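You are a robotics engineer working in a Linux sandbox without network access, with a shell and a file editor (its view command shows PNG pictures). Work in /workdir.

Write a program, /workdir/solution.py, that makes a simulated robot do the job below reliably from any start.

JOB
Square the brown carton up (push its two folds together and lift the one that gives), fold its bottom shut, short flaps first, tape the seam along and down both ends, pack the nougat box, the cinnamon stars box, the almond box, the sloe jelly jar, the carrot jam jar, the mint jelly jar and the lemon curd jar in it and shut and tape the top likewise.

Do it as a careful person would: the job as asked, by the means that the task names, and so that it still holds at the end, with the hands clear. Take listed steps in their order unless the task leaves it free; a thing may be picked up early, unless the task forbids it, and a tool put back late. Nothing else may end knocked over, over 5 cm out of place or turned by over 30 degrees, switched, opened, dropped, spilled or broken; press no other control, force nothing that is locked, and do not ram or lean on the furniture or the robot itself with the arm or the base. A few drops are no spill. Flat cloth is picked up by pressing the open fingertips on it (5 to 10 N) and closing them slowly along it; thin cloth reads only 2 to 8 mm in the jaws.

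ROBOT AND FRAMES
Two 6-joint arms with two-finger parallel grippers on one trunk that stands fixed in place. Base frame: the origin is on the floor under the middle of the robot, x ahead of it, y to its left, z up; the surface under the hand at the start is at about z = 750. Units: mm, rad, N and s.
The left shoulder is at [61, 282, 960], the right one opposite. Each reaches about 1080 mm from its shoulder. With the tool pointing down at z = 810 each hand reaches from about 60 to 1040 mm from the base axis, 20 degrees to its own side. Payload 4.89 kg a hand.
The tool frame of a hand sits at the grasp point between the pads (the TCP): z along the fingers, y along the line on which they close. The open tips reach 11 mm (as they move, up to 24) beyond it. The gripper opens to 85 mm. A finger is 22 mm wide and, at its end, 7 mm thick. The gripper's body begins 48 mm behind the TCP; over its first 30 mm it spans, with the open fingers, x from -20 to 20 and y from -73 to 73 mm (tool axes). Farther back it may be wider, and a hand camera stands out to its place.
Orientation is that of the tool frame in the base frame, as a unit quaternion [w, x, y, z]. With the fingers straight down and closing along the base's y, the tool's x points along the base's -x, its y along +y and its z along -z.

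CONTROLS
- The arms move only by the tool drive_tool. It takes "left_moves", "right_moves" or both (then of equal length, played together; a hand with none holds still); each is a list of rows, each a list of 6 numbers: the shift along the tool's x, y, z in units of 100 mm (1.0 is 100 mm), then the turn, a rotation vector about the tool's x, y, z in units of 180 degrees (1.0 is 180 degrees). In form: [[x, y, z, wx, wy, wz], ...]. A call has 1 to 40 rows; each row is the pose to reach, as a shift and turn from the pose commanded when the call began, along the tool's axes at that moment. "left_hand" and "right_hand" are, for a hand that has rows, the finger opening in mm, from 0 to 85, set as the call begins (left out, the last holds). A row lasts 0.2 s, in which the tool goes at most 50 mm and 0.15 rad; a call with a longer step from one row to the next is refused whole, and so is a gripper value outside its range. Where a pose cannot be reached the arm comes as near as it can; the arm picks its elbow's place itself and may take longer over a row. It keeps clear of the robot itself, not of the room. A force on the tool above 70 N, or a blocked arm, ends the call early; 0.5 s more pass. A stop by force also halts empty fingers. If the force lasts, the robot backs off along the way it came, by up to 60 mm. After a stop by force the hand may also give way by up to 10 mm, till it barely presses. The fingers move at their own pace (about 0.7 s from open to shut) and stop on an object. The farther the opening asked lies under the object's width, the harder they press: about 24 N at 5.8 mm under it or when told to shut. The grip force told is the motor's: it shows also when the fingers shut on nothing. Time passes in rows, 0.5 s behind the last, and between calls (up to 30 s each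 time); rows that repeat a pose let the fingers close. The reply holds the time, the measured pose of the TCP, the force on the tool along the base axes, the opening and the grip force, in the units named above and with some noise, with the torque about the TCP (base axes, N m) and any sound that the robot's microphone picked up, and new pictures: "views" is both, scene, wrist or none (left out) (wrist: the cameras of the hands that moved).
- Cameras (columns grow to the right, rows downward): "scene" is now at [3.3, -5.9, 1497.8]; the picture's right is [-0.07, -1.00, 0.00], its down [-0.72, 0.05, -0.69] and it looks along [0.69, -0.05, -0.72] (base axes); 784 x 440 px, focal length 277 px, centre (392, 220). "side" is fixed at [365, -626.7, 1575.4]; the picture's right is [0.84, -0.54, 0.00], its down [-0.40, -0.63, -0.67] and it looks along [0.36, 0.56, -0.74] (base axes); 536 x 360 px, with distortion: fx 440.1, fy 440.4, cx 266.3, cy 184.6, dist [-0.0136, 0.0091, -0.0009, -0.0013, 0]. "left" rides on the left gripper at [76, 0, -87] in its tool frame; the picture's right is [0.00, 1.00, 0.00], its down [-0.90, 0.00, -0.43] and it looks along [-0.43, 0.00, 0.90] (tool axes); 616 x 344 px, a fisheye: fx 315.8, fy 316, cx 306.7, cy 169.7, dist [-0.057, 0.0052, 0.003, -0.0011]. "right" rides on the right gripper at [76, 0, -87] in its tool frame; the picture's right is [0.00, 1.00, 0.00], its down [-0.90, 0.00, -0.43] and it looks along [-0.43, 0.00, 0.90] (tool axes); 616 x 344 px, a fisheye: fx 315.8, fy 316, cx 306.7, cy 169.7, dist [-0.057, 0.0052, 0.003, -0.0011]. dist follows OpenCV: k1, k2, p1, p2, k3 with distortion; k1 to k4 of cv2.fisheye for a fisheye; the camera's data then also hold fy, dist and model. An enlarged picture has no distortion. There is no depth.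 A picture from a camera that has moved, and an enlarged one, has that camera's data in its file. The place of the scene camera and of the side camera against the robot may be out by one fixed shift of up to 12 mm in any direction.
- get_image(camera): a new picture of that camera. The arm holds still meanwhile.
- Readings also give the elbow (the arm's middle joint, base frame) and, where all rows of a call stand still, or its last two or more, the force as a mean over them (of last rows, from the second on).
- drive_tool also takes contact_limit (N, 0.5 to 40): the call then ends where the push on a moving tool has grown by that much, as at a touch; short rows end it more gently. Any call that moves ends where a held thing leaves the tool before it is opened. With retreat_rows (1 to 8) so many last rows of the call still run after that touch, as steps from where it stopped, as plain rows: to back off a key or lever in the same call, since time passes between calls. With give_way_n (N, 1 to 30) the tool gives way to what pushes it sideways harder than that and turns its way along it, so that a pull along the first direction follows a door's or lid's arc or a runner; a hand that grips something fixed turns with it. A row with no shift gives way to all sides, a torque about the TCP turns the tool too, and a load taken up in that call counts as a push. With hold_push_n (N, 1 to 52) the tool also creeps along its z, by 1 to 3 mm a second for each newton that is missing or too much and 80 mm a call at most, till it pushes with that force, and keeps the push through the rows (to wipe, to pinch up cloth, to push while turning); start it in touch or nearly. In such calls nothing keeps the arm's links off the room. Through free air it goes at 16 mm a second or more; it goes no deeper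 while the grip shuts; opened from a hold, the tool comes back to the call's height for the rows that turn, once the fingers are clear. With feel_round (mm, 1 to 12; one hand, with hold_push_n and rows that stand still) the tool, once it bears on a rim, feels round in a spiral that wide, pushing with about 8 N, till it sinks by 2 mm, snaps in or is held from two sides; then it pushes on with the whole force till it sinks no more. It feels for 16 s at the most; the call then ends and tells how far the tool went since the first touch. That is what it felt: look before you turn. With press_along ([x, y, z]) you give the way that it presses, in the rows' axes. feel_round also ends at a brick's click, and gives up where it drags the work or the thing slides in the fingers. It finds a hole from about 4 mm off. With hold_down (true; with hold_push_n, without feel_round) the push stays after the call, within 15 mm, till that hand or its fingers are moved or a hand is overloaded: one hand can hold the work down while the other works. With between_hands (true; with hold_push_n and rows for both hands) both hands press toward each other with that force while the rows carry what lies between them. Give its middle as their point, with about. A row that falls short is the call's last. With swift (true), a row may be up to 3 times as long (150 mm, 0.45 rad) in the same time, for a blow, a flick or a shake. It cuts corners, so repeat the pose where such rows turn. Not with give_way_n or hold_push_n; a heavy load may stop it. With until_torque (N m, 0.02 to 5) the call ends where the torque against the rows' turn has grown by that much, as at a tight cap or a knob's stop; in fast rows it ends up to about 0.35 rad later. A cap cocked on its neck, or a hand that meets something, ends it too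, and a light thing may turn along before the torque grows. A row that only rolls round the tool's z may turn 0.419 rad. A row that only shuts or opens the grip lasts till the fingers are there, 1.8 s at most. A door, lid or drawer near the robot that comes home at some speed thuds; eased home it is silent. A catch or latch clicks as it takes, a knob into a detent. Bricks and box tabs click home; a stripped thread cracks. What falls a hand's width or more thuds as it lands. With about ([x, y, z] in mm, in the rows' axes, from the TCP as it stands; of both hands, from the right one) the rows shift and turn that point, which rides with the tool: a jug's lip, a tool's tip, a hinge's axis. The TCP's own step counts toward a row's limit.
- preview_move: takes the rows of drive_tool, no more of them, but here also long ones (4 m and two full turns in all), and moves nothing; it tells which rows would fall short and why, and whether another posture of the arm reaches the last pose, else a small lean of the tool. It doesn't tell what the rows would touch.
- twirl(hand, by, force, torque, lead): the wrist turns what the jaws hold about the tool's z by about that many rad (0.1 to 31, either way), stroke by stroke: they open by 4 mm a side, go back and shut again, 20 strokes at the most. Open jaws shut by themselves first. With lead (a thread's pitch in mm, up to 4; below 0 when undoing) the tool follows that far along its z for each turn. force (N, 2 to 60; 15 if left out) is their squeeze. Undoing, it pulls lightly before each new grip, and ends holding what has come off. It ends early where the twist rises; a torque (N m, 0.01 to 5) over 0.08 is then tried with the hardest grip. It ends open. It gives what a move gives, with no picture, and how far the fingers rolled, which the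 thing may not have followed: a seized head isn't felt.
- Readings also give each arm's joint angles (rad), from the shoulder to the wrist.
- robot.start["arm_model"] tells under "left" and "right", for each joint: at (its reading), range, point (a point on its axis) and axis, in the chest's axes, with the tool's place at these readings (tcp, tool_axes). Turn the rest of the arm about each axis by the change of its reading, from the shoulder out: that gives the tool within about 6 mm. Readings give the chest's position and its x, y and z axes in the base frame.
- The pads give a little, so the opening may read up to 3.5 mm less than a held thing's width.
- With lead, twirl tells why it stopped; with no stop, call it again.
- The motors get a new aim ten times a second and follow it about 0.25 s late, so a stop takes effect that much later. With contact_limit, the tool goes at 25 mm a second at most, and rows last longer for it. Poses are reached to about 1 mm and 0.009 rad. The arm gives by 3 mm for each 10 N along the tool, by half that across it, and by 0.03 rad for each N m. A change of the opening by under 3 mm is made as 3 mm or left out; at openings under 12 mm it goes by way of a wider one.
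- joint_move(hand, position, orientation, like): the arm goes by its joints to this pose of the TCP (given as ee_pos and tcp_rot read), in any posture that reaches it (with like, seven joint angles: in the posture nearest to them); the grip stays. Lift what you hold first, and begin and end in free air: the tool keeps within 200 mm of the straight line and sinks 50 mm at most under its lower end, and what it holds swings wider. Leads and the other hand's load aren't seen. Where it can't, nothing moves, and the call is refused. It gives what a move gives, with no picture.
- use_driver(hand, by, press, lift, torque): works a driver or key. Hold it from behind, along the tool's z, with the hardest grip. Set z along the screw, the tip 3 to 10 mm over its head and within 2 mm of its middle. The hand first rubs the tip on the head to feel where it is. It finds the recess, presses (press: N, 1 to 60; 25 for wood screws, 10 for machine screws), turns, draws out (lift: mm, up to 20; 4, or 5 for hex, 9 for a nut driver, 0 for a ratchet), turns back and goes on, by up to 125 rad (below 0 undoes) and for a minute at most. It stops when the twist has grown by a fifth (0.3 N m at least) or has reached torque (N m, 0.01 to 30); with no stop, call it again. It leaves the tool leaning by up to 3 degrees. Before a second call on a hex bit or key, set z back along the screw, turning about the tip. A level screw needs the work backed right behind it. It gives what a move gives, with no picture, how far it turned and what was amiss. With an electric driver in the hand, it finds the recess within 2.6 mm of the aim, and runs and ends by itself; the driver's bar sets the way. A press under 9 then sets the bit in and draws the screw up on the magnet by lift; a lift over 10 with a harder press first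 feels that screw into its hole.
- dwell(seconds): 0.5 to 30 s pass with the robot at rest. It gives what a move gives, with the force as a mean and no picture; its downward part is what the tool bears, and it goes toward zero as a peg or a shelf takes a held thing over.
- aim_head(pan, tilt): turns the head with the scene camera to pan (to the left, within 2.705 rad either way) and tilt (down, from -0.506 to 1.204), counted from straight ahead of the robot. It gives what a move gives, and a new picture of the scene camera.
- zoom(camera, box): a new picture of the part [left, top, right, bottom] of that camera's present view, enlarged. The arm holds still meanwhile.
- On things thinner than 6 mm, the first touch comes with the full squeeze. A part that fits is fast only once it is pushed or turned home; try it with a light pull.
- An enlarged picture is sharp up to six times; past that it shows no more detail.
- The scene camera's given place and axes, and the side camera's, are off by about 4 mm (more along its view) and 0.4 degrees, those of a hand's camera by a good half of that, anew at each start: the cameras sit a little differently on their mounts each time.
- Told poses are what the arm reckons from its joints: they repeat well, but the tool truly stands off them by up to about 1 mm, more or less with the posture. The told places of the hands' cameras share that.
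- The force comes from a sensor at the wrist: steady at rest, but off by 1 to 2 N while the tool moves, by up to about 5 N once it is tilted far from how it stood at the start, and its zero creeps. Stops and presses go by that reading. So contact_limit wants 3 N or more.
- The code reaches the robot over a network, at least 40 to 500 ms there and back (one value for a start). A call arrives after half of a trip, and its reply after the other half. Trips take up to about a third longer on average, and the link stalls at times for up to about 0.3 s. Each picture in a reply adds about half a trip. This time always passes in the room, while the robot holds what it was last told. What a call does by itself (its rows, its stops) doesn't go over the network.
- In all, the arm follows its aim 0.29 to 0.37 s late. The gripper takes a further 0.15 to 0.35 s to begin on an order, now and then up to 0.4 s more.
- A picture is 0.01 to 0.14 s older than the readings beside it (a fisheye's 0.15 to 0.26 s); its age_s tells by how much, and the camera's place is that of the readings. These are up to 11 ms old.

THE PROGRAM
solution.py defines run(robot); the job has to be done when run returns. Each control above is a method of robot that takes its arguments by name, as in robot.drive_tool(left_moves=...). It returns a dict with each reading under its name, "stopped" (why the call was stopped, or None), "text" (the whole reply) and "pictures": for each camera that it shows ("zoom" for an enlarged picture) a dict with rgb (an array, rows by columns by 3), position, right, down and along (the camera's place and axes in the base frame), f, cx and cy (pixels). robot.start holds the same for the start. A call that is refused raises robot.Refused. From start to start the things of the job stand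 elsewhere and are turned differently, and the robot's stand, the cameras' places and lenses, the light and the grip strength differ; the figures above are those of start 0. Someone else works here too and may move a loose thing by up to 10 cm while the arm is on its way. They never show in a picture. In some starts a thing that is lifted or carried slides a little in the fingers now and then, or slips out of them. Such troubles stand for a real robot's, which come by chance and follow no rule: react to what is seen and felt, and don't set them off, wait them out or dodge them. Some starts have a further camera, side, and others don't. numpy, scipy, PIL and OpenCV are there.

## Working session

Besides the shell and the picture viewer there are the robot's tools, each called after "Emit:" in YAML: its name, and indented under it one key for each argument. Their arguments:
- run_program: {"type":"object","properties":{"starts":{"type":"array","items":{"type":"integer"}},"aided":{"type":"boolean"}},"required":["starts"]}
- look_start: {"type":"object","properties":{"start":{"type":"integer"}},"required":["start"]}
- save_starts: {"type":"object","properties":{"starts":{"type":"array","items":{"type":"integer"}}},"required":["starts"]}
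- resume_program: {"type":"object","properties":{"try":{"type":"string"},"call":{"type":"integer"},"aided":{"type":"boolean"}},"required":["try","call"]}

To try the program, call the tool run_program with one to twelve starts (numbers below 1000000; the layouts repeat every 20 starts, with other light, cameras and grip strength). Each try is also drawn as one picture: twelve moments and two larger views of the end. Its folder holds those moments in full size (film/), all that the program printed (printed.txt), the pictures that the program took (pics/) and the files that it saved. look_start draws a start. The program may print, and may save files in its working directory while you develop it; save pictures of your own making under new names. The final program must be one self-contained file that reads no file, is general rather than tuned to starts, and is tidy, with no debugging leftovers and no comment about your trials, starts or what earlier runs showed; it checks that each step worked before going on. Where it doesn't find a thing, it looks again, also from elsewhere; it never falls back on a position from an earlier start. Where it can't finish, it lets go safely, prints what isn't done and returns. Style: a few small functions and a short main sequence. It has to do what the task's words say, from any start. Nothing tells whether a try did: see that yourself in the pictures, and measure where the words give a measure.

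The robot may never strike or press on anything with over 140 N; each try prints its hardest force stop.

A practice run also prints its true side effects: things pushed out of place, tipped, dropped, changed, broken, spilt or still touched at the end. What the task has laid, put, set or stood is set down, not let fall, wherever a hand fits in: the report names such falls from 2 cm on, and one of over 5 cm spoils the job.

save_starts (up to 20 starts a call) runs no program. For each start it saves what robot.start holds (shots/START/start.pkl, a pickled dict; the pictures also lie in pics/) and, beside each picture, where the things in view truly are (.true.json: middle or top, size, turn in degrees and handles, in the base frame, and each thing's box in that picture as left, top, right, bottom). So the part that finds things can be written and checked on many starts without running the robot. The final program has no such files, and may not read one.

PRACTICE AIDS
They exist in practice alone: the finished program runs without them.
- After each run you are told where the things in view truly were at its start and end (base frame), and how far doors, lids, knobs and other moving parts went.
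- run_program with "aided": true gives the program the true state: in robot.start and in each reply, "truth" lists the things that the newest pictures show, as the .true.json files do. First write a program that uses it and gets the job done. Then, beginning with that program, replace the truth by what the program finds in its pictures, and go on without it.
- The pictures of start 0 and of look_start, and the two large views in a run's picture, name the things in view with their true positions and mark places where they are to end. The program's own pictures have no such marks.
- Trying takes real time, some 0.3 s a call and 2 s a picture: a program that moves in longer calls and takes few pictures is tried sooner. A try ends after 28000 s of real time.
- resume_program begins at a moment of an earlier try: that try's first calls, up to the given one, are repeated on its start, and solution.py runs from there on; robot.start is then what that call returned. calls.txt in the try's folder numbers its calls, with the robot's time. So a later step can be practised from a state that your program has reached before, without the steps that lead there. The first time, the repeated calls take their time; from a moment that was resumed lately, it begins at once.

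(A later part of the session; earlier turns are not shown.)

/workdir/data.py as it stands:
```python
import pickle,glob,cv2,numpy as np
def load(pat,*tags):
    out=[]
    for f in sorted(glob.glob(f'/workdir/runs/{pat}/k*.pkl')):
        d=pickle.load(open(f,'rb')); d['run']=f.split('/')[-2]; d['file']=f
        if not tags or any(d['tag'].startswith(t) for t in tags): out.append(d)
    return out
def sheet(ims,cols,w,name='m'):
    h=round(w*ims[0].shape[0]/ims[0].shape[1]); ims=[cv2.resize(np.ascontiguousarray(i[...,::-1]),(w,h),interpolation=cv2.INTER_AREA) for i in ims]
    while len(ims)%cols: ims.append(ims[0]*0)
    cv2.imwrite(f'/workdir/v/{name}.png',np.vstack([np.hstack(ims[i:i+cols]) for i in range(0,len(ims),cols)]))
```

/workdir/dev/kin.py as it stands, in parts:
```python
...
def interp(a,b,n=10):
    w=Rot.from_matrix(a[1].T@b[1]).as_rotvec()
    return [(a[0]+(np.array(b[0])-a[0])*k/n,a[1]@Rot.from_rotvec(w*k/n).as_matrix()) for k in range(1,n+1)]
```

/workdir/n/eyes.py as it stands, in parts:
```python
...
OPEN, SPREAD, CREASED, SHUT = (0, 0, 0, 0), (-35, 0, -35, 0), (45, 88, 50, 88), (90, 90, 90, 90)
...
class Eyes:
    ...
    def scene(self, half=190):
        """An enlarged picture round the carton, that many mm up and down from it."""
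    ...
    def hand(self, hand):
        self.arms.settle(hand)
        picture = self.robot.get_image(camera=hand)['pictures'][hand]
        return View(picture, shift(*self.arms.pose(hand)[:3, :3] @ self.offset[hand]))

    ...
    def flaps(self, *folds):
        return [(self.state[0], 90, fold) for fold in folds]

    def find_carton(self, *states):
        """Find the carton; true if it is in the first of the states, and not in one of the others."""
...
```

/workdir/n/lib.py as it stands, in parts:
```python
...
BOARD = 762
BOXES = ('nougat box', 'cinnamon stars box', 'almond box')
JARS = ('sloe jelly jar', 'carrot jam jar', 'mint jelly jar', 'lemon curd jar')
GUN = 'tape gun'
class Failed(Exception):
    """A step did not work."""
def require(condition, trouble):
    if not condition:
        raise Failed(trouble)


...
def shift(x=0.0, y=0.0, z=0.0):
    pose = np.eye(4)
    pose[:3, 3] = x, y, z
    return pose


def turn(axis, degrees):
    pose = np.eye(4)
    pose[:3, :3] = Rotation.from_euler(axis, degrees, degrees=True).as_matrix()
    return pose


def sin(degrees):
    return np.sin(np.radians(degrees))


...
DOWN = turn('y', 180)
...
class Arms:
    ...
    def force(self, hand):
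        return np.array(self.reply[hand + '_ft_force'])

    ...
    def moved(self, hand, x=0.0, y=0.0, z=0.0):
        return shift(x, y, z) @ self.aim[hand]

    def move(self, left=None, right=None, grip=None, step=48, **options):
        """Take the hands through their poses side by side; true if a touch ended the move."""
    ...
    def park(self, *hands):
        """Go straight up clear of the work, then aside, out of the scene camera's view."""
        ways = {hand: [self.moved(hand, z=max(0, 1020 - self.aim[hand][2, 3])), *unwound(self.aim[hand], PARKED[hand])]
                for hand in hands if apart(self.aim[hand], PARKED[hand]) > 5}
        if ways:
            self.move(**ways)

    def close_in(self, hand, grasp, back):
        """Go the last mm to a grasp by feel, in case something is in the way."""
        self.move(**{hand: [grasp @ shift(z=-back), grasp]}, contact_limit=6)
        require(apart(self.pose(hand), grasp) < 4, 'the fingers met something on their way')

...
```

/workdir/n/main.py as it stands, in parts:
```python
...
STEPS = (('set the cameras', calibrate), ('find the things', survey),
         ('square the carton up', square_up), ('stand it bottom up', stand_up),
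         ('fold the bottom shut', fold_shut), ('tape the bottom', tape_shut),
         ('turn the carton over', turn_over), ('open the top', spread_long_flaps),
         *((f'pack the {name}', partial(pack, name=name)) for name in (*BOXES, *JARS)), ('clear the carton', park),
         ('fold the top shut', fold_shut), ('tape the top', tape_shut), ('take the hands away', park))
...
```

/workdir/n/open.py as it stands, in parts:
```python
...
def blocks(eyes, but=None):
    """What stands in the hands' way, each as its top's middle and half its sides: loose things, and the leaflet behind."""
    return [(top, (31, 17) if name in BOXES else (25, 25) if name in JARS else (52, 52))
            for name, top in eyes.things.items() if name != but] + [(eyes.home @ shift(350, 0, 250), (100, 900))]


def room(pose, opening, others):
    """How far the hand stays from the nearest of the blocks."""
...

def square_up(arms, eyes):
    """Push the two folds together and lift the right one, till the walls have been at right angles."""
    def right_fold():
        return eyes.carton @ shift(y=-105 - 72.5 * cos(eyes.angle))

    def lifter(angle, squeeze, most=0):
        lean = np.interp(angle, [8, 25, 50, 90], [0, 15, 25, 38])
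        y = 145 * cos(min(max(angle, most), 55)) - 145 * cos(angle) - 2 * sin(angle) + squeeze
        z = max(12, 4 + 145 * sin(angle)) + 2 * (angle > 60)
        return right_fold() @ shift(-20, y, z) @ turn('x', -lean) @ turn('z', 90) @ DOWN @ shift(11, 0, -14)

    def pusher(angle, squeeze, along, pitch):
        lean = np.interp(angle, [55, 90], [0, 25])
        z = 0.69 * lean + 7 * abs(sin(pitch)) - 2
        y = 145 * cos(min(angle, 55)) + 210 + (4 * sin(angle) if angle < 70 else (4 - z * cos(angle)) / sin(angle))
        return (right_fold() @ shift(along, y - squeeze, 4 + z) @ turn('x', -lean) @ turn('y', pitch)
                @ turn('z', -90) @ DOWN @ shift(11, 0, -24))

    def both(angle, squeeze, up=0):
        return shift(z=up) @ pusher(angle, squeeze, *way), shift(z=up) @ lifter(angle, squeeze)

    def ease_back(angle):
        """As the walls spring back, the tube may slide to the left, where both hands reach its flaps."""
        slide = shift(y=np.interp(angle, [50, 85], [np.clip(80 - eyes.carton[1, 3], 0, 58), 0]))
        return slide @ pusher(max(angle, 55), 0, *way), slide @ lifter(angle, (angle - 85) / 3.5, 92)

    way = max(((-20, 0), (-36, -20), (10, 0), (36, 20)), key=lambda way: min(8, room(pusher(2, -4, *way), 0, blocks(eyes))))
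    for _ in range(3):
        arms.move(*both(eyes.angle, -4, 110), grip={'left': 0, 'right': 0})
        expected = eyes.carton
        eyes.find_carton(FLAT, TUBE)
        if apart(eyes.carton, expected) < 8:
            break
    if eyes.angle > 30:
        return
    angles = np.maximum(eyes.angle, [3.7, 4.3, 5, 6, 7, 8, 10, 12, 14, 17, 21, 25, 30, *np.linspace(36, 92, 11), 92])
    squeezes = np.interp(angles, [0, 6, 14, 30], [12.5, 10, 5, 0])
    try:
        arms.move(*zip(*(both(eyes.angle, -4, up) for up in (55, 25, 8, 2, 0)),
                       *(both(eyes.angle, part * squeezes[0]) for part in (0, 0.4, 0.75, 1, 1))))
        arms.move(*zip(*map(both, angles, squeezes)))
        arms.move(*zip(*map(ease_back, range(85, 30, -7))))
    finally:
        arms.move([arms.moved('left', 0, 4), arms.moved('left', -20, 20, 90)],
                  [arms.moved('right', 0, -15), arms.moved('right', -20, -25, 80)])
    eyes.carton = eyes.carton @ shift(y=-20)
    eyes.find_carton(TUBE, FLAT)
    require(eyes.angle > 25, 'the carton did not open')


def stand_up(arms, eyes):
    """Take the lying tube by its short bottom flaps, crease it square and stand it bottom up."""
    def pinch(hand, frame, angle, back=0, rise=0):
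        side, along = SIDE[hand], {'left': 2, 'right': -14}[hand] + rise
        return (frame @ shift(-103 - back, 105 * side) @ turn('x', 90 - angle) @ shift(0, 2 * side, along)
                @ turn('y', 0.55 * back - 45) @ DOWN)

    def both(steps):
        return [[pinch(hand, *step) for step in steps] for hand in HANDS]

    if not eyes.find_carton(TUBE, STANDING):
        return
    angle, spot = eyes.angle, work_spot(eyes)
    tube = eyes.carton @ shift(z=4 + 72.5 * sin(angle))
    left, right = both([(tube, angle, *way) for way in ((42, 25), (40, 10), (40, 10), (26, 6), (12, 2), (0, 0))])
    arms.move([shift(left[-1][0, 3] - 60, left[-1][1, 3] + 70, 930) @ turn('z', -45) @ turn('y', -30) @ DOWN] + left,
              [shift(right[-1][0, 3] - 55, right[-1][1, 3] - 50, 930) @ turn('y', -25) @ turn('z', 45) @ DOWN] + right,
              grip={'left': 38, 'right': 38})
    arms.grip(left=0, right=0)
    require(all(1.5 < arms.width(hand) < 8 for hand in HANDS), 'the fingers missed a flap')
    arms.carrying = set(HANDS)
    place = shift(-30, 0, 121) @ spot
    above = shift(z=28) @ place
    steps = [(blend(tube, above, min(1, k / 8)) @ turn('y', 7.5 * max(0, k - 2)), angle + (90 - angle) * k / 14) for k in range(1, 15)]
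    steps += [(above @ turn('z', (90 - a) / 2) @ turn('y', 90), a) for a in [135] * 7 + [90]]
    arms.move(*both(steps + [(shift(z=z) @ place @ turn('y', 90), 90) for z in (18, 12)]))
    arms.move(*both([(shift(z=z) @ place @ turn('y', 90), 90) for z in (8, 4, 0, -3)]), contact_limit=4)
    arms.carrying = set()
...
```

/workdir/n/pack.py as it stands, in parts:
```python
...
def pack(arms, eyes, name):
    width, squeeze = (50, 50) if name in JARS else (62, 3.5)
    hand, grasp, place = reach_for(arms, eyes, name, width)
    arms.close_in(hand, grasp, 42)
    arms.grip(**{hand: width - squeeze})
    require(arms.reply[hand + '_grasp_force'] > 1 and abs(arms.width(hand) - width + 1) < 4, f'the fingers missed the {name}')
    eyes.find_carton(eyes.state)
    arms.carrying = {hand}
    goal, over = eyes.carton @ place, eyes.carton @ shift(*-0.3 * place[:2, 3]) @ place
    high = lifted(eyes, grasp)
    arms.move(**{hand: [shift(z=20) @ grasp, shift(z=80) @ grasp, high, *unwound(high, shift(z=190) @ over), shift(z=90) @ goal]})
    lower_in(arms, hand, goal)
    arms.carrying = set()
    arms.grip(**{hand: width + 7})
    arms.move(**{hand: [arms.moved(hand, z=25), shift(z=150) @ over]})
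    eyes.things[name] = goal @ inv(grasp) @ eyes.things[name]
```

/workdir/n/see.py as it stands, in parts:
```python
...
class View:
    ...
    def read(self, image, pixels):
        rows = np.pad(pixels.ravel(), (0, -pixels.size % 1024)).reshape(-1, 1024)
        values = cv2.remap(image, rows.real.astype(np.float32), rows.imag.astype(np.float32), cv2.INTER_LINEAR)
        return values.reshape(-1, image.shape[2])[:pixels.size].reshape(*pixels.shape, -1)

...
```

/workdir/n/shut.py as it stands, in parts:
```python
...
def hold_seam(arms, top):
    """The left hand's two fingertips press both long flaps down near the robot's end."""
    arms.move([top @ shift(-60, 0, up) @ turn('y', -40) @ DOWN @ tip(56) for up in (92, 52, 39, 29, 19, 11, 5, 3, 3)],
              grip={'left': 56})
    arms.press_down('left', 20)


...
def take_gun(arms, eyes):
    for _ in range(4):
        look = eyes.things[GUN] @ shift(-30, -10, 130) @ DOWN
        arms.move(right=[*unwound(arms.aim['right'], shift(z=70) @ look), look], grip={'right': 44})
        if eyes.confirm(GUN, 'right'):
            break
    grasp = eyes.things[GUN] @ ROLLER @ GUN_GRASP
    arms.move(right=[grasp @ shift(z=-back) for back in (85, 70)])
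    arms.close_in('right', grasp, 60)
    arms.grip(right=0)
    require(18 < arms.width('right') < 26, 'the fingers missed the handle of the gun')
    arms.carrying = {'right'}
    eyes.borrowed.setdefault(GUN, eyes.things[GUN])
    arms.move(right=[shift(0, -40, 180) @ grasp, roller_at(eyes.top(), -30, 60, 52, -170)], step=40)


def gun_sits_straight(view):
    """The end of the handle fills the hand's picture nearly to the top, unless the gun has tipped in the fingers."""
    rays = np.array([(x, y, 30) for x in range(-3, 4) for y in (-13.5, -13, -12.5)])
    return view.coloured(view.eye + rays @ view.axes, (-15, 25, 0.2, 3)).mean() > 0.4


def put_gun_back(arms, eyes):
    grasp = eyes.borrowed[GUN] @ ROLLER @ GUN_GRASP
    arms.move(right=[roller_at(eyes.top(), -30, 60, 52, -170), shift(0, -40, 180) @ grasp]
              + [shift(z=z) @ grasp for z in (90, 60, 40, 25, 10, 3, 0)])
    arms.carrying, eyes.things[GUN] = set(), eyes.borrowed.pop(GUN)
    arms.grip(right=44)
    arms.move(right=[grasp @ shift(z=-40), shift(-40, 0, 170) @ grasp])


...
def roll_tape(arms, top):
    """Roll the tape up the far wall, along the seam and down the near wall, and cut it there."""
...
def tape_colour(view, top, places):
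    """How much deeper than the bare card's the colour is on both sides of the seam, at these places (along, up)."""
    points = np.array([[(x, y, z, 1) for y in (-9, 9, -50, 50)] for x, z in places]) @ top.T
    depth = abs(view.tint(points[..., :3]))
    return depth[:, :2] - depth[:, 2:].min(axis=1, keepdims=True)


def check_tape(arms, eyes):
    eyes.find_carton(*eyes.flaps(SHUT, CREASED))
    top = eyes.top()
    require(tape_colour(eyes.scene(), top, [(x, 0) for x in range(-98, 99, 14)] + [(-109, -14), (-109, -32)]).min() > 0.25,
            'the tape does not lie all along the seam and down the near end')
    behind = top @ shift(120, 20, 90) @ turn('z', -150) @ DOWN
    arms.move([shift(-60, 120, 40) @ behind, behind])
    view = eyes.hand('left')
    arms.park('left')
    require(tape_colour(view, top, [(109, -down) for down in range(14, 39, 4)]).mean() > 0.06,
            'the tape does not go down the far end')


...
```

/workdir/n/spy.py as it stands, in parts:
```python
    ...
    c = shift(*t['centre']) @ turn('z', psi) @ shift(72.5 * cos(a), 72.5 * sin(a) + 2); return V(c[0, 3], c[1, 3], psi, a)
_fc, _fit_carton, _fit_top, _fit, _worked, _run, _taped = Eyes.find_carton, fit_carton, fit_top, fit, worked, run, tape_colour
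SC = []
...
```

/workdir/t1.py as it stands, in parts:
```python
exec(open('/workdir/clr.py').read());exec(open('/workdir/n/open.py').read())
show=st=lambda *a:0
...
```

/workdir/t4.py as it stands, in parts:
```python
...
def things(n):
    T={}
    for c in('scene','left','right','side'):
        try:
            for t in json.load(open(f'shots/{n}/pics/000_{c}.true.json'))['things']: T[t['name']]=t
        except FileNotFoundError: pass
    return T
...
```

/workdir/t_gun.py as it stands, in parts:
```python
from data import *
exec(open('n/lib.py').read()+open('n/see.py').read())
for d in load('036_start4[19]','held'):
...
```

```bash
cd /workdir; ls runs | sed 's/_start.*//' | sort | uniq -c | tail -20; grep -H -A3 "held thing left" runs/0{29,30,31,32,33,34,35,36,37,38,39}_*/log.txt | grep -v "^--" | cut -c1-260 | head -90
```

```text
      1 023
      1 024
      1 025
      1 026
      1 027
      1 028
      1 029
      1 030
      1 031
     12 032
      1 033
      1 034
     12 035
     12 036
     12 037
      1 038
     12 039
      1 040
      3 041
      3 042
runs/035_start40/log.txt:  #38 t61 R18 [604.7 -251.7 1014.8] F[0.8 -0.6 0.6] w60.5 g0.1 ['heard: thud', 'stopped in row 9 (right hand): the held thing left the tool; the commanded pose is now the measured one']
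runs/035_start40/log.txt:Trouble: stopped in row 9 (right hand): the held thing left the tool; the commanded pose is now the measured one
runs/035_start40/log.txt-  #42 t64 L3 [540.1 359.7 1129.9] F[0.4 -0.7 -0.2] w75.2 g0.1 R3 [604.8 -251.7 1014.5] F[0.8 -0.6 0.3] w70.4 g0.0 
runs/035_start40/log.txt-  #43 t65 L1 [540.3 359.6 1160.2] F[0.1 -0.3 -0.4] w75.2 g0.1 R1 [603.9 -258.1 1043.9] F[-0.1 0.0 0.2] w70.4 g0.0 
runs/035_start40/log.txt-  #44 t67 L4 [540.2 359.4 1130.1] F[0.4 0.1 -0.7] w75.2 g0.0 R4 [539.8 -319.2 1130.0] F[0.2 -0.3 -0.3] w70.4 g0.1 
runs/035_start40/log.txt:  #52 t76 R18 [598.0 -307.9 1013.8] F[0.3 -0.8 0.8] w60.5 g0.0 ['heard: thud', 'stopped in row 7 (right hand): the held thing left the tool; the commanded pose is now the measured one']
runs/035_start40/log.txt:Trouble: stopped in row 7 (right hand): the held thing left the tool; the commanded pose is now the measured one
runs/035_start40/log.txt-  #56 t79 L3 [540.0 359.6 1130.3] F[0.3 -0.7 -0.3] w85.1 g0.1 R3 [597.8 -307.4 1013.9] F[-0.2 -0.6 0.8] w70.4 g0.1 
runs/035_start40/log.txt-  #57 t80 L1 [540.5 359.8 1159.9] F[0.8 -0.3 -1.0] w85.1 g0.0 R1 [596.7 -313.7 1043.8] F[0.2 -0.5 -0.4] w70.4 g0.1 
runs/035_start40/log.txt-  #58 t82 L4 [540.5 359.5 1130.4] F[1.5 -0.6 0.4] w85.1 g0.0 R4 [540.0 -320.2 1130.1] F[0.2 -0.6 -0.4] w70.4 g0.0 
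runs/035_start43/log.txt:  #52 t105 R3 [652.4 -330.6 824.4] F[-2.0 0.3 0.6] w68.9 g1.2 ['stopped in row 3 (right hand): the held thing left the tool; the commanded pose is now the measured one']
runs/035_start43/log.txt-  #53 t106 R1 [652.4 -330.6 824.4] F[-2.0 0.2 0.1] w59.6 g0.5 
runs/035_start43/log.txt-Trouble: the fingers missed the cinnamon stars box
runs/035_start43/log.txt-  #54 t108 L3 [540.5 359.9 1130.1] F[0.2 -0.1 -0.2] w75.2 g0.0 R3 [652.4 -330.6 824.4] F[-1.7 0.4 0.5] w69.5 g0.0 
runs/035_start49/log.txt:  #72 t114 R17 [748.4 -388.3 872.3] F[0.0 0.6 -0.5] w59.3 g0.5 ['stopped in row 3 (right hand): the held thing left the tool; the commanded pose is now the measured one']
runs/035_start49/log.txt:Trouble: stopped in row 3 (right hand): the held thing left the tool; the commanded pose is now the measured one
runs/035_start49/log.txt-  #76 t118 L3 [539.8 359.9 1129.6] F[-0.5 -0.2 0.5] w75.2 g0.2 R3 [748.4 -388.2 872.7] F[-0.2 0.7 0.4] w69.2 g0.0 
runs/035_start49/log.txt-  #77 t119 L1 [539.9 360.1 1160.0] F[-0.3 -0.3 0.4] w75.2 g0.1 R1 [748.0 -388.0 902.4] F[0.3 0.3 0.1] w69.2 g0.0 
runs/035_start49/log.txt-  #78 t122 L13 [540.0 360.0 1129.6] F[-0.3 -0.1 0.6] w75.2 g0.1 R13 [540.2 -319.2 1129.7] F[0.0 0.0 0.0] w69.2 g0.1 
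runs/035_start49/log.txt:  #155 t238 L15 [760.4 278.5 1000.5] F[1.1 0.3 -0.9] w12.0 g1.9 ['stopped in row 6 (left hand): the held thing left the tool; the commanded pose is now the measured one']
runs/035_start49/log.txt-   #155 ~ lemon curd jar [785.0, 277.0, 794.0] -> [846.0, 278.0, 775.0] yaw -90.0 tilt 90
runs/035_start49/log.txt:Trouble: stopped in row 6 (left hand): the held thing left the tool; the commanded pose is now the measured one
runs/035_start49/log.txt-  #159 t242 L3 [760.6 278.3 1000.7] F[1.2 0.4 -0.9] w10.1 g0.0 R3 [540.2 -319.6 1130.4] F[0.2 0.3 0.4] w84.4 g0.1 
runs/035_start49/log.txt-  #160 t243 L1 [748.4 284.8 1027.5] F[1.1 0.3 -1.1] w10.1 g0.1 R1 [540.4 -319.5 1160.2] F[0.2 0.3 -0.6] w84.4 g0.1 
runs/035_start49/log.txt-  #161 t245 L7 [540.0 360.7 1129.7] F[-0.6 -0.1 0.0] w10.1 g0.1 R7 [540.5 -319.1 1130.6] F[0.2 0.3 0.1] w84.4 g0.0 
runs/035_start52/log.txt:  #64 t109 R3 [576.4 -413.1 823.9] F[0.1 -2.1 1.0] w63.6 g0.0 ['stopped in row 3 (right hand): the held thing left the tool; the commanded pose is now the measured one']
runs/035_start52/log.txt-  #65 t110 R1 [576.4 -413.1 824.0] F[-0.3 -1.8 1.2] w60.5 g2.7 
runs/035_start52/log.txt-  #68 t116 R17 [606.7 -30.4 921.7] F[0.4 -0.6 0.3] w60.5 g2.5 
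runs/035_start52/log.txt-   #68 ~ cinnamon stars box [578.0, -415.0, 792.0] -> [606.0, -33.0, 889.0] yaw 0.0 tilt 0
runs/035_start53/log.txt:  #90 t150 L16 [677.7 386.6 1007.9] F[-0.6 -1.8 -1.2] w46.7 g0.1 ['stopped in row 6 (left hand): the held thing left the tool; the commanded pose is now the measured one']
runs/035_start53/log.txt-   #90 ~ sloe jelly jar [677.0, 387.0, 794.0] -> [683.0, 378.0, 794.0] yaw 111.0 tilt 0
runs/035_start53/log.txt:Trouble: stopped in row 6 (left hand): the held thing left the tool; the commanded pose is now the measured one
runs/035_start53/log.txt-  #94 t154 L3 [677.7 386.6 1008.1] F[-0.4 -1.3 -0.9] w56.6 g0.1 R3 [539.8 -320.4 1129.6] F[0.9 0.2 0.4] w84.4 g0.0 
runs/035_start53/log.txt-  #95 t155 L1 [688.7 392.6 1035.0] F[-0.7 -1.8 -1.0] w56.6 g0.3 R1 [539.9 -320.1 1159.6] F[1.1 0.6 -0.2] w84.4 g0.1 
runs/035_start53/log.txt-  #96 t158 L13 [539.8 359.4 1129.5] F[-0.6 -0.5 -0.8] w56.6 g0.0 R13 [539.7 -320.2 1129.8] F[0.9 0.7 0.7] w84.4 g0.0 
runs/035_start55/log.txt:  #43 t84 R3 [556.7 -321.2 824.1] F[-0.3 0.1 0.2] w63.9 g0.0 ['stopped in row 3 (right hand): the held thing left the tool; the commanded pose is now the measured one']
runs/035_start55/log.txt-  #44 t86 R1 [556.7 -321.3 824.1] F[-0.2 0.0 0.4] w61.2 g1.3 
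runs/035_start55/log.txt-  #47 t92 R17 [556.4 109.4 921.8] F[-0.3 -0.4 -0.6] w61.2 g1.0 
runs/035_start55/log.txt-   #47 ~ nougat box [558.0, -320.0, 792.0] -> [556.0, 110.0, 890.0] yaw 0.0 tilt 0
runs/036_start41/log.txt:  #85 t180 L8 [733.2 64.7 1001.2] F[-0.5 -2.4 -1.5] w0.0 g33.2 R8 [424.4 -76.8 1100.1] F[1.8 -3.7 -5.3] w22.1 g41.0 ['stops so far: 1, the hardest at 78 N', 'stopped in row 4 (left hand): the held thing left the tool; the commanded pos
runs/036_start41/log.txt-   #85 ~ red tape gun [462.0, 8.0, 1033.0] -> [470.0, -83.0, 1068.0] yaw -13.0 tilt 86
runs/036_start41/log.txt-  #86 t182 L5 [673.7 209.7 1095.6] F[-0.1 -1.7 -1.4] w0.0 g33.0 R5 [536.9 -155.7 1166.2] F[1.3 -3.7 -5.3] w22.1 g40.9 ['stops so far: 1, the hardest at 78 N']
runs/036_start41/log.txt-   #86 ~ red tape gun [470.0, -83.0, 1068.0] -> [583.0, -162.0, 1134.0] yaw -12.0 tilt 86
runs/036_start41/log.txt:  #282 t554 L8 [738.7 69.3 930.5] F[-0.1 -2.3 -1.2] w0.0 g29.8 R8 [429.2 -85.7 1028.2] F[2.2 -3.3 -4.7] w22.1 g40.5 ['stops so far: 1, the hardest at 78 N', 'stopped in row 4 (left hand): the held thing left the tool; the commanded pos
runs/036_start41/log.txt-   #282 ~ red tape gun [467.0, 3.0, 962.0] -> [476.0, -88.0, 996.0] yaw -3.0 tilt 90
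runs/036_start41/log.txt-  #283 t557 L5 [677.6 213.7 1025.1] F[0.4 -2.5 -0.8] w0.0 g29.8 R5 [540.4 -166.1 1094.8] F[1.7 -3.3 -5.3] w22.1 g41.0 ['stops so far: 1, the hardest at 78 N']
runs/036_start41/log.txt-   #283 ~ red tape gun [476.0, -88.0, 996.0] -> [589.0, -168.0, 1060.0] yaw -3.0 tilt 90
runs/036_start49/log.txt:  #80 t182 L8 [644.2 64.4 999.8] F[1.4 1.9 -1.6] w0.0 g23.0 R8 [332.8 -59.3 1096.7] F[0.5 2.5 -6.4] w22.4 g29.9 ['stops so far: 1, the hardest at 76 N', 'stopped in row 4 (left hand): the held thing left the tool; the commanded pose is
runs/036_start49/log.txt-   #80 ~ red tape gun [371.0, 16.0, 1036.0] -> [379.0, -65.0, 1065.0] yaw -10.0 tilt 89
runs/036_start49/log.txt-  #81 t184 L5 [584.5 214.0 1099.7] F[1.4 1.5 -1.1] w0.0 g22.7 R5 [445.5 -147.4 1166.5] F[-0.2 3.0 -6.4] w22.4 g29.9 ['stops so far: 1, the hardest at 76 N']
runs/036_start49/log.txt-   #81 ~ red tape gun [379.0, -65.0, 1065.0] -> [492.0, -154.0, 1135.0] yaw -10.0 tilt 88
runs/036_start49/log.txt:  #135 t297 R3 [749.7 -387.5 816.9] F[0.1 1.0 0.9] w60.0 g3.7 ['stops so far: 1, the hardest at 76 N', 'stopped in row 3 (right hand): the held thing left the tool; the commanded pose is now the measured one']
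runs/036_start49/log.txt-  #136 t298 R1 [749.7 -387.5 816.8] F[-0.1 0.9 1.2] w60.0 g4.1 ['stops so far: 1, the hardest at 76 N']
runs/036_start49/log.txt-   carton True upright (-35, 0, -35, 0) [557.7 1.9 0.2 88.9] err [-0.3 2.4 0.2 -1.1] q31 | Kt-36 Kb90 lb90 rb90 fb90 ft-35
runs/036_start49/log.txt-  #138 t303 R18 [558.3 1.8 914.9] F[0.4 1.4 0.1] w60.0 g3.5 ['stops so far: 1, the hardest at 76 N']
runs/036_start49/log.txt:  #197 t416 L16 [746.1 278.5 967.0] F[1.2 0.3 -1.0] w3.6 g1.3 ['stops so far: 1, the hardest at 76 N', 'stopped in row 5 (left hand): the held thing left the tool; the commanded pose is now the measured one']
runs/036_start49/log.txt-   #197 ~ lemon curd jar [785.0, 277.0, 794.0] -> [781.0, 267.0, 794.0] yaw -153.0 tilt 0
runs/036_start49/log.txt:Trouble: stopped in row 5 (left hand): the held thing left the tool; the commanded pose is now the measured one
runs/036_start49/log.txt-  #198 t417 L3 [746.1 278.3 967.3] F[1.2 0.3 -0.3] w14.1 g0.1 R3 [540.1 -319.9 1130.1] F[0.4 0.5 1.1] w78.8 g0.0 ['stops so far: 1, the hardest at 76 N']
runs/036_start49/log.txt-  #199 t418 L1 [733.9 284.4 994.9] F[1.0 0.3 -0.8] w14.1 g0.0 R1 [540.6 -319.5 1159.8] F[0.1 0.0 0.7] w78.8 g0.1 ['stops so far: 1, the hardest at 76 N']
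runs/036_start49/log.txt-  #200 t420 L6 [539.6 359.7 1131.0] F[0.6 -0.1 -0.5] w14.1 g0.0 R6 [540.4 -319.7 1130.0] F[0.6 0.3 0.7] w78.8 g0.1 ['stops so far: 1, the hardest at 76 N']
runs/037_start40/log.txt:  #64 t143 L13 [519.2 88.5 985.5] F[1.9 -1.0 -0.7] w0.0 g31.7 ['stopped in row 3 (left hand): the held thing left the tool; the commanded pose is now the measured one']
runs/037_start40/log.txt-  #65 t146 L11 [683.0 123.9 988.9] F[0.0 -0.8 0.0] w0.0 g31.5 
runs/037_start40/log.txt-  #66 t148 L8 [687.8 67.7 957.6] F[-2.8 -0.1 14.9] w0.0 g34.2 
runs/037_start40/log.txt-  #67 t149 L2 [687.8 67.8 957.5] F[-4.0 -0.2 19.8] w0.0 g33.6 
runs/037_start42/log.txt:  #64 t146 L13 [443.9 131.5 985.3] F[-0.7 -1.1 0.7] w0.0 g25.9 ['stopped in row 3 (left hand): the held thing left the tool; the commanded pose is now the measured one']
runs/037_start42/log.txt-  #65 t149 L11 [609.1 170.8 988.8] F[-1.1 -0.7 -1.7] w0.0 g25.7 
runs/037_start42/log.txt-  #66 t151 L8 [613.2 115.1 957.4] F[-3.5 -0.4 11.5] w0.0 g21.6 
runs/037_start42/log.txt-  #67 t152 L2 [613.7 115.3 957.2] F[-4.6 -1.0 21.4] w0.0 g21.6 
runs/037_start42/log.txt:  #99 t219 L13 [444.2 130.9 985.0] F[-0.5 -1.0 0.7] w0.0 g25.5 ['stopped in row 3 (left hand): the held thing left the tool; the commanded pose is now the measured one']
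runs/037_start42/log.txt-  #100 t222 L11 [609.0 169.1 989.0] F[-1.3 -0.6 -1.4] w0.0 g26.6 
runs/037_start42/log.txt-  #101 t224 L8 [613.0 113.8 957.1] F[-3.0 -0.9 11.5] w0.0 g22.0 
runs/037_start42/log.txt-  #102 t225 L2 [613.2 114.0 956.9] F[-5.0 -1.2 21.1] w0.0 g21.4 
runs/037_start52/log.txt:  #62 t148 L13 [471.2 38.8 985.0] F[1.1 0.7 -1.0] w0.0 g31.3 ['stopped in row 3 (left hand): the held thing left the tool; the commanded pose is now the measured one']
runs/037_start52/log.txt-  #63 t151 L11 [635.7 78.5 989.1] F[3.3 1.5 -0.9] w0.0 g31.5 
runs/037_start52/log.txt-  #64 t154 L8 [640.6 23.1 957.7] F[0.6 1.8 8.7] w0.0 g29.1 
runs/037_start52/log.txt-  #65 t155 L2 [640.3 23.2 957.3] F[-0.2 2.1 20.7] w0.0 g29.0 
runs/037_start53/log.txt:  #64 t150 L13 [515.6 85.4 985.6] F[-1.5 0.6 -0.6] w0.0 g28.2 ['stopped in row 3 (left hand): the held thing left the tool; the commanded pose is now the measured one']
runs/037_start53/log.txt-  #65 t153 L11 [678.8 121.8 988.1] F[-2.7 -1.5 -0.6] w0.0 g28.4 
runs/037_start53/log.txt-  #66 t155 L8 [683.8 65.8 957.5] F[-4.5 -1.2 12.5] w0.0 g25.1 
runs/037_start53/log.txt-  #67 t156 L2 [684.1 65.9 957.4] F[-5.5 -1.5 19.3] w0.0 g25.1 
runs/037_start53/log.txt:  #105 t237 L13 [514.4 81.0 984.6] F[-1.2 0.7 -0.1] w0.0 g25.4 ['stopped in row 3 (left hand): the held thing left the tool; the commanded pose is now the measured one']
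runs/037_start53/log.txt-  #106 t240 L11 [678.3 122.4 988.6] F[-2.2 -1.3 -0.6] w0.0 g25.7 
runs/037_start53/log.txt-  #107 t242 L8 [684.4 66.5 957.3] F[-3.7 -1.7 11.1] w0.0 g24.7 
runs/037_start53/log.txt-  #108 t243 L2 [684.4 66.6 957.1] F[-5.0 -1.5 19.6] w0.0 g25.0 
runs/037_start56/log.txt:  #62 t140 L13 [442.8 183.2 984.9] F[-1.5 0.2 0.8] w0.0 g22.4 ['stopped in row 3 (left hand): the held thing left the tool; the commanded pose is now the measured one']
runs/037_start56/log.txt-  #63 t143 L11 [607.6 223.1 988.1] F[-1.2 -0.4 -1.1] w0.0 g22.2 
runs/037_start56/log.txt-  #64 t145 L8 [612.4 167.2 957.3] F[-3.6 -1.5 12.6] w0.0 g20.5 
runs/037_start56/log.txt-  #65 t146 L2 [612.3 167.4 957.1] F[-3.3 -1.2 19.8] w0.0 g20.9 
runs/037_start56/log.txt:  #103 t224 L13 [442.6 182.1 984.6] F[-1.5 -0.3 0.5] w0.0 g24.5 ['stopped in row 3 (left hand): the held thing left the tool; the commanded pose is now the measured one']grep: runs/029_*/log.txt: No such file or directory
grep: runs/030_*/log.txt: No such file or directory
grep: runs/031_*/log.txt: No such file or directory
grep: runs/033_*/log.txt: No such file or directory
grep: runs/038_*/log.txt: No such file or directory
```

```bash
cd /workdir; python3 -c "
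from data import *
D=[d for d in load('035_start49') if d['n']>=160][:7]
for d in D: print(d['n'],d['cam'],d['tag'],d['pic']['rgb'].shape, d['known']['lemon curd jar']['centre'])
sheet([d['pic']['rgb'] for d in D[:6]],2,700)
"
```

```text
164 left pick lemon curd jar (344, 616, 3) [846.0, 278.0, 775.0]
166 zoom pick lemon curd jar (440, 784, 3) [846.0, 278.0, 775.0]
169 left pick lemon curd jar (344, 616, 3) [846.0, 278.0, 775.0]
171 right pick lemon curd jar (344, 616, 3) [846.0, 278.0, 775.0]
174 left pick lemon curd jar (344, 616, 3) [846.0, 278.0, 775.0]
176 right pick lemon curd jar (344, 616, 3) [846.0, 278.0, 775.0]
179 left pick lemon curd jar (344, 616, 3) [846.0, 278.0, 775.0]
```

View /workdir/v/m.png

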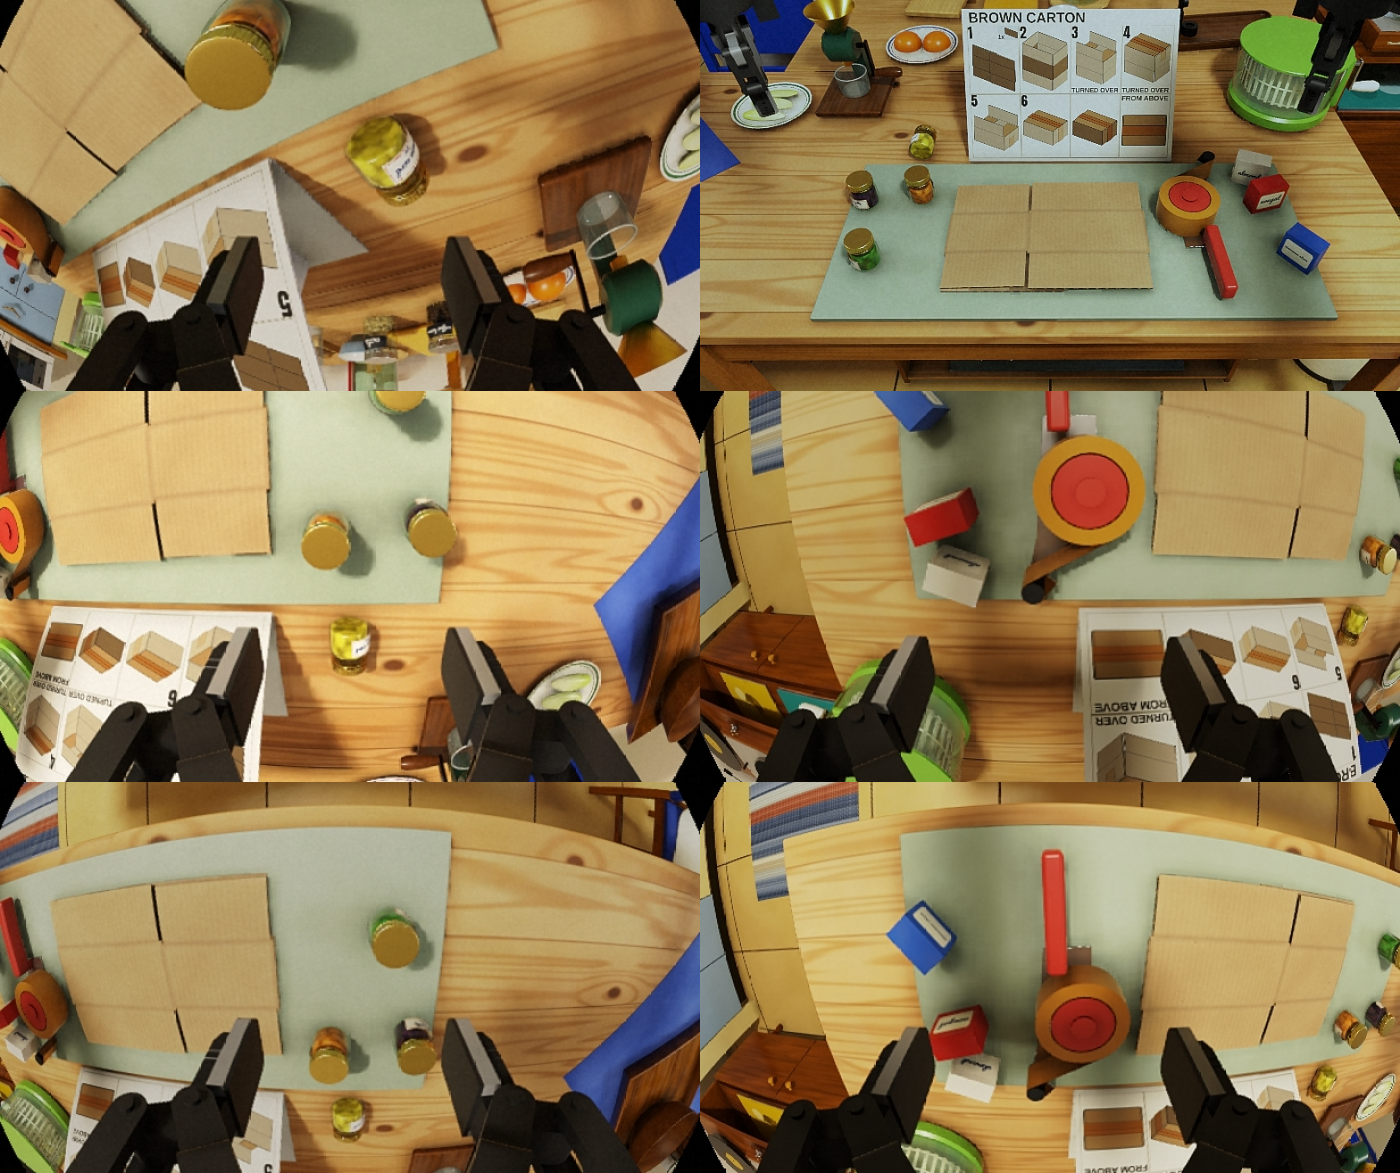

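```bash
cd /workdir; rm -rf old4; cp -r n old4; python3 - <<'E'
import re
p='n/open.py'; s=open(p).read()
s=s.replace("lean = np.interp(angle, [8, 25, 50, 90], [0, 15, 25, 38])","lean = np.interp(angle, [2, 25, 50, 90], [10, 18, 25, 38])")
s=s.replace("""        lean = np.interp(angle, [55, 90], [0, 25])
        z = 0.69 * lean + 7 * abs(sin(pitch)) - 2
""","""        lean = np.interp(angle, [55, 90], [5, 25])
        z = 0.86 * (lean - 5) + 3.5 * abs(sin(pitch)) - 2
""")
old=s[s.index("    if eyes.angle > 30:"):s.index("    finally:\n        arms.move([arms.moved('left', 0, 4)")]
new='''    if eyes.angle > 28:
        return
    stages = [3.7, 4.3, 5, 6, 7, 8, 10, 12, 14, 17, 21, 25, 30, *np.linspace(36, 92, 11), 92]
    squeezes = np.interp(stages, [0, 6, 14, 30], [15, 11, 5, 0]) * np.interp(eyes.angle, [8, 20], [1, 0.5])
    lift = list(map(both, np.interp(stages, [2, 92], [eyes.angle, 92]), squeezes))
    try:
        arms.move(*zip(*(both(eyes.angle, -4, up) for up in (55, 25, 8, 2, 0)),
                       *(both(eyes.angle, part * squeezes[0]) for part in (0, 0.4, 0.75, 1, 1)), *lift[:14]))
        if arms.force('left')[1] - arms.force('right')[1] > 50:
            arms.move(*zip(*lift[13::-1], both(eyes.angle, -4)))
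            raise Failed('the fold did not give')
        arms.move(*zip(*lift[14:], *map(ease_back, range(85, 30, -7))))
'''
s=s.replace(old,new).replace("require(eyes.angle > 25, 'the carton did not open')","require(eyes.angle > 28, 'the carton did not open')")
open(p,'w').write(s)
E
cat > t_way.py <<'E'
import json,glob,numpy as np
exec(open('solution.py').read())
for k in range(20):
    T={}
    for f in glob.glob(f'shots/{k}/pics/*.true.json')+glob.glob(f'shots/{k}/*.true.json'):
        d=json.load(open(f))
        for t in (d['things'] if isinstance(d,dict) else d): T[t['name']]=t
    class E: pass
    e=E(); t=T['brown carton inside']
    e.home=e.carton=shift(*t['top'][:2],BOARD)@turn('z',t['yaw']+90)@shift(42,-72.5); e.angle=2
    e.things={}
    for n in BOXES+JARS:
        t=[v for m,v in T.items() if m.endswith(n)][0]
        e.things[n]=shift(*t['centre'][:2],BOARD+(64 if n in JARS else 60))@turn('z',t['yaw'])
    def pusher(along,pitch,lean):
        return e.carton@shift(y=-105-72.5)@shift(along,355+4,2+3.5*abs(sin(pitch)))@turn('x',-lean)@turn('y',pitch)@turn('z',-90)@DOWN@shift(11,0,-24)
    print(k,*[ '|'.join('%4.0f'%room(pusher(*w,l),0,blocks(e)) for l in (0,5)) for w in ((-20, 0), (-36, -20), (10, 0), (36, 20),(-40,0),(-5,0),(25,0),(40,0))],sep='   ')
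E
./mk.sh lib.py see.py eyes.py open.py shut.py pack.py main.py; python3 t_way.py
```

```text
0      7|   2      7|   2      7|   2     28|  23      7|   2      7|   2      7|   2     12|  12
1     31|  27     32|  23     24|  19     12|  10     36|  31     27|  23     20|  16     16|  12
2     -8| -10     20|  18    -11| -11     -7|  -7      6|   4     -8| -10    -13| -13     -8| -10
3     43|  34     32|  23     42|  34     12|  10     42|  34     43|  34     42|  34     42|  34
4     43|  34     38|  30     42|  34     12|  10     43|  34     43|  34     42|  34     42|  34
5     30|  26     32|  23     15|  11     13|  13     28|  25     22|  18      7|   3     11|  11
6     17|  17     -4|  -7     42|  34     28|  22     -3|  -3     32|  32     42|  34     42|  34
7     16|  12     19|  18     34|  30      3|   0     10|   7     25|  21     21|  18      7|   5
8     42|  34     25|  22     39|  34      7|   4     32|  29     42|  34     24|  23      9|   8
9     42|  34     32|  23     34|  30     12|   9     42|  34     42|  34     26|  22     18|  15
10     32|  31     -1|  -1     41|  34     32|  23     12|  12     42|  34     39|  34     36|  32
11     25|  27     37|  29      9|   5     -5|  -8     42|  34     14|  13      4|  -0     -1|  -5
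12     34|  32     12|  10      9|   7     -2|  -5     36|  34     22|  19     -3|  -6     -8| -10
13     42|  34     32|  23     36|  33      3|   1     41|  34     42|  34     25|  22     13|  10
14     28|  23     14|  12     18|  13      3|  -0     24|  23     23|  18     12|   8      7|   3
15     19|  16      8|   5     42|  34     13|  10     12|   8     28|  30     42|  34     42|  34
16     42|  34     32|  23     42|  34     12|  10     42|  34     43|  34     42|  34     42|  34
17     34|  30     32|  23     42|  34     12|  10     37|  34     33|  32     42|  34     42|  34
18     26|  21     25|  21     -3|  -2     -5|  -5     25|  21     12|  12     -8| -10     -8| -10
19     41|  34     25|  22     27|  29     12|   9     31|  27     41|  34     21|  17     16|  12
```

```bash
cd /workdir; python3 - <<'E'
p='n/open.py'; s=open(p).read()
s=s.replace("""    way = max(((-20, 0), (-36, -20), (10, 0), (36, 20)), key=lambda way: min(8, room(pusher(2, -4, *way), 0, blocks(eyes))))
""","""    ways = ((-20, 0), (10, 0), (-36, -20), (36, 20))      # where along the left fold to push, and with what pitch
    way = max(ways, key=lambda way: min(8, room(pusher(2, -4, *way), 0, blocks(eyes))))
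""")
old=s[s.index("    arms.move([shift(left[-1][0, 3] - 60"):s.index("    arms.grip(left=0, right=0)\n    require(all(1.5")]
new="""    arms.move([shift(left[-1][0, 3] - 60, left[-1][1, 3] + 70, 930) @ turn('z', -45) @ turn('y', -30) @ DOWN] + left[:3],
              [shift(right[-1][0, 3] - 55, right[-1][1, 3] - 50, 930) @ turn('y', -25) @ turn('z', 45) @ DOWN] + right[:3],
              grip={'left': 38, 'right': 38})
    require(not arms.move(left[3:], right[3:], contact_limit=12), 'the fingers ran into a flap')
"""
s=s.replace(old,new)
open(p,'w').write(s)

p='n/lib.py'; s=open(p).read()
s=s.replace('''    def close_in(self, hand, grasp, back):
        """Go the last mm to a grasp by feel, in case something is in the way."""
        self.move(**{hand: [grasp @ shift(z=-back), grasp]}, contact_limit=6)
''','''    def close_in(self, hand, near, grasp):
        """Go the last bit to a grasp by feel, in case something is in the way."""
        self.move(**{hand: [near, grasp]}, contact_limit=6)
''')
open(p,'w').write(s)

p='n/pack.py'; s=open(p).read()
s=s.replace("arms.close_in(hand, grasp, 42)","arms.close_in(hand, grasp @ shift(z=-42), grasp)")
open(p,'w').write(s)

p='n/shut.py'; s=open(p).read()
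s=s.replace("""    arms.move(right=[grasp @ shift(z=-back) for back in (85, 70)])
    arms.close_in('right', grasp, 60)
""","""    arms.move(right=[shift(z=up) @ grasp for up in (75, 55)])
    arms.close_in('right', shift(z=45) @ grasp, grasp)
""")
s=s.replace("arms.move(right=[grasp @ shift(z=-40), shift(-40, 0, 170) @ grasp])","arms.move(right=[shift(z=up) @ grasp for up in (40, 170)])")
old=s[s.index("def check_tape(arms, eyes):"):]
new='''def is_taped(arms, eyes):
    """Whether the tape lies all along the seam and down both ends."""
    if not eyes.find_carton(*eyes.flaps(SHUT, CREASED)):
        return False
    top = eyes.top()
    if tape_colour(eyes.scene(), top, [(x, 0) for x in range(-98, 99, 14)] + [(-109, -14), (-109, -32)]).min() < 0.25:
        return False
    behind = top @ shift(120, 20, 90) @ turn('z', -150) @ DOWN
    arms.move([shift(-60, 120, 40) @ behind, behind])
    view = eyes.hand('left')
    arms.park('left')
    return tape_colour(view, top, [(109, -down) for down in range(14, 39, 4)]).mean() > 0.06


def lay_tape(arms, eyes):
    take_gun(arms, eyes)
    for _ in range(2):
        if gun_sits_straight(eyes.hand('right')):
            break
        put_gun_back(arms, eyes)
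        take_gun(arms, eyes)
    try:
        eyes.find_carton(*eyes.flaps(CREASED, SHUT))
        hold_seam(arms, eyes.top())
        roll_tape(arms, eyes.top())
    finally:
        if arms.carrying:
            arms.move([arms.moved('left', z=12), arms.moved('left', 0, 60, 70), arms.moved('left', -60, 190, 150)],
                      [arms.aim['right'], arms.moved('right', 10, -120, 45)])
            put_gun_back(arms, eyes)


def tape_shut(arms, eyes):
    if not is_taped(arms, eyes):
        lay_tape(arms, eyes)
        require(is_taped(arms, eyes), 'the tape does not lie along the seam and down both ends')
    if GUN in eyes.borrowed:      # it slipped on its way back
        take_gun(arms, eyes)
        put_gun_back(arms, eyes)
'''
s=s.replace(old,new)
open(p,'w').write(s)
E
python3 - <<'E'
s=open('/workdir/n/open.py').read()
f=s[s.index('def square_up'):s.index('def stand_up')]
f=f.replace('def square_up','def half_up').replace("arms.move(*zip(*lift[14:], *map(ease_back, range(85, 30, -7))))","arms.move(*zip(*lift[14:CUT], *lift[CUT - 1:8:-1]))").replace("    require(eyes.angle > 28, 'the carton did not open')\n","")
open('/workdir/n/x10.py','w').write("\nCUT = 16\n"+f+"\ndef half2(arms, eyes):\n    half_up(arms, eyes)\nSTEPS = (*STEPS[:2], ('half', half_up), *STEPS[2:4])\n")
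E
./mk.sh lib.py see.py eyes.py open.py shut.py pack.py main.py; cat fake2.py | head -60; timeout 500 python3 fake2.py 0 2 2>&1 | tail -20
```

```text
"kinematic dry run of the whole job with perfect eyes"
import sys,runpy
G=runpy.run_path('/workdir/fake.py'); globals().update({k:v for k,v in G.items() if not k.startswith('__')})
def go(n):
    F=Fake(n); M={}
    src=open('/workdir/solution.py').read().replace("if abs(missing) < 5:","if 1:").replace("gap -= 0.22 * missing","gap = -4")
    exec(src,M); shift,turn=M['shift'],M['turn']
    M['require']=lambda *a:None; M['tape_colour']=lambda *a:np.ones(1); M['gun_sits_straight']=lambda *a:True; M['Arms'].press_down=lambda *a:None
    def bear(arms,pose,normal,depth,give): arms.move(right=[pose(depth)]*2); return depth
    M['bear_on']=bear
    E=M['Eyes']; E.scene=lambda *a:None; E.confirm=lambda *a:True; E.hand=lambda *a:None
    def fc(s,*st): s.state=st[0]; s.angle=st[0][1]; return True
    E.find_carton=fc
    def survey(arms,eyes):
        arms.park('left','right'); eyes.carton=eyes.home=shift(*(V(655,64.5,762)+F.o))
        eyes.things={k:shift(*t['centre'][:2],826 if 'jar' in k else 822)@turn('z',t['yaw']) for k,t in F.T.items() if 'jar' in k or 'box' in k}
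        eyes.things['tape gun']=shift(*(V(696,-193,815)+F.o))@turn('z',3)
    M['survey']=survey; M['refit_top']=lambda view,name,pose,*a:pose; M['camera_error']=lambda *a:0
    F.start['text']=''; F.start['stopped']=None
    arms=M['Arms'](F); eyes=E(arms); import io,contextlib
    for name,step in M['STEPS']:
        if name=='find the things': step=survey
        if name.startswith('pack'): F.obs.pop(name[9:])
        if name.startswith('tape'): roll=F.obs.pop('roll')
        if name=='open the top': c=eyes.carton[:3,3]
        b=io.StringIO(); n0=F.n
        with contextlib.redirect_stdout(b): step(arms,eyes)
        if name.startswith('tape'): F.obs['roll']=roll
        for l in b.getvalue().splitlines(): print(n,name,'@%d'%n0,l.replace('  !! ','').replace('array','')[:170])
    print(n,'time %.0f'%F.t,'calls',F.n)
for n in sys.argv[1:]: go(int(n))
0 square the carton up @4 near call 6 {'r-roll': (2, 2), 'l-board': (6, 24)}
0 square the carton up @4 near call 7 {'l-board': (6, 18)}
0 square the carton up @4 near call 8 {'l-board': (6, 0)}
0 stand it bottom up @8 near call 10 {'r-board': (6, 2)}
0 stand it bottom up @8 near call 11 {'r-board': (6, 0)}
0 time 297 calls 106
2 square the carton up @4 near call 6 {'r-roll': (2, 2), 'l-board': (6, 24)}
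2 square the carton up @4 near call 7 {'l-board': (6, 18), 'l-carrot jam jar': (2, 10)}
2 square the carton up @4 near call 8 {'l-board': (6, 0)}
2 stand it bottom up @8 near call 10 {'r-board': (6, 2)}
2 stand it bottom up @8 near call 11 {'r-board': (6, 0)}
2 time 304 calls 106
```

```bash
cd /workdir; sed -i 's/_worked, _run, _taped = Eyes/_worked, _run, _taped = Eyes/' n/spy.py; ./mk.sh lib.py see.py eyes.py open.py shut.py pack.py main.py spy.py x10.py
```

```text
(no output)
```

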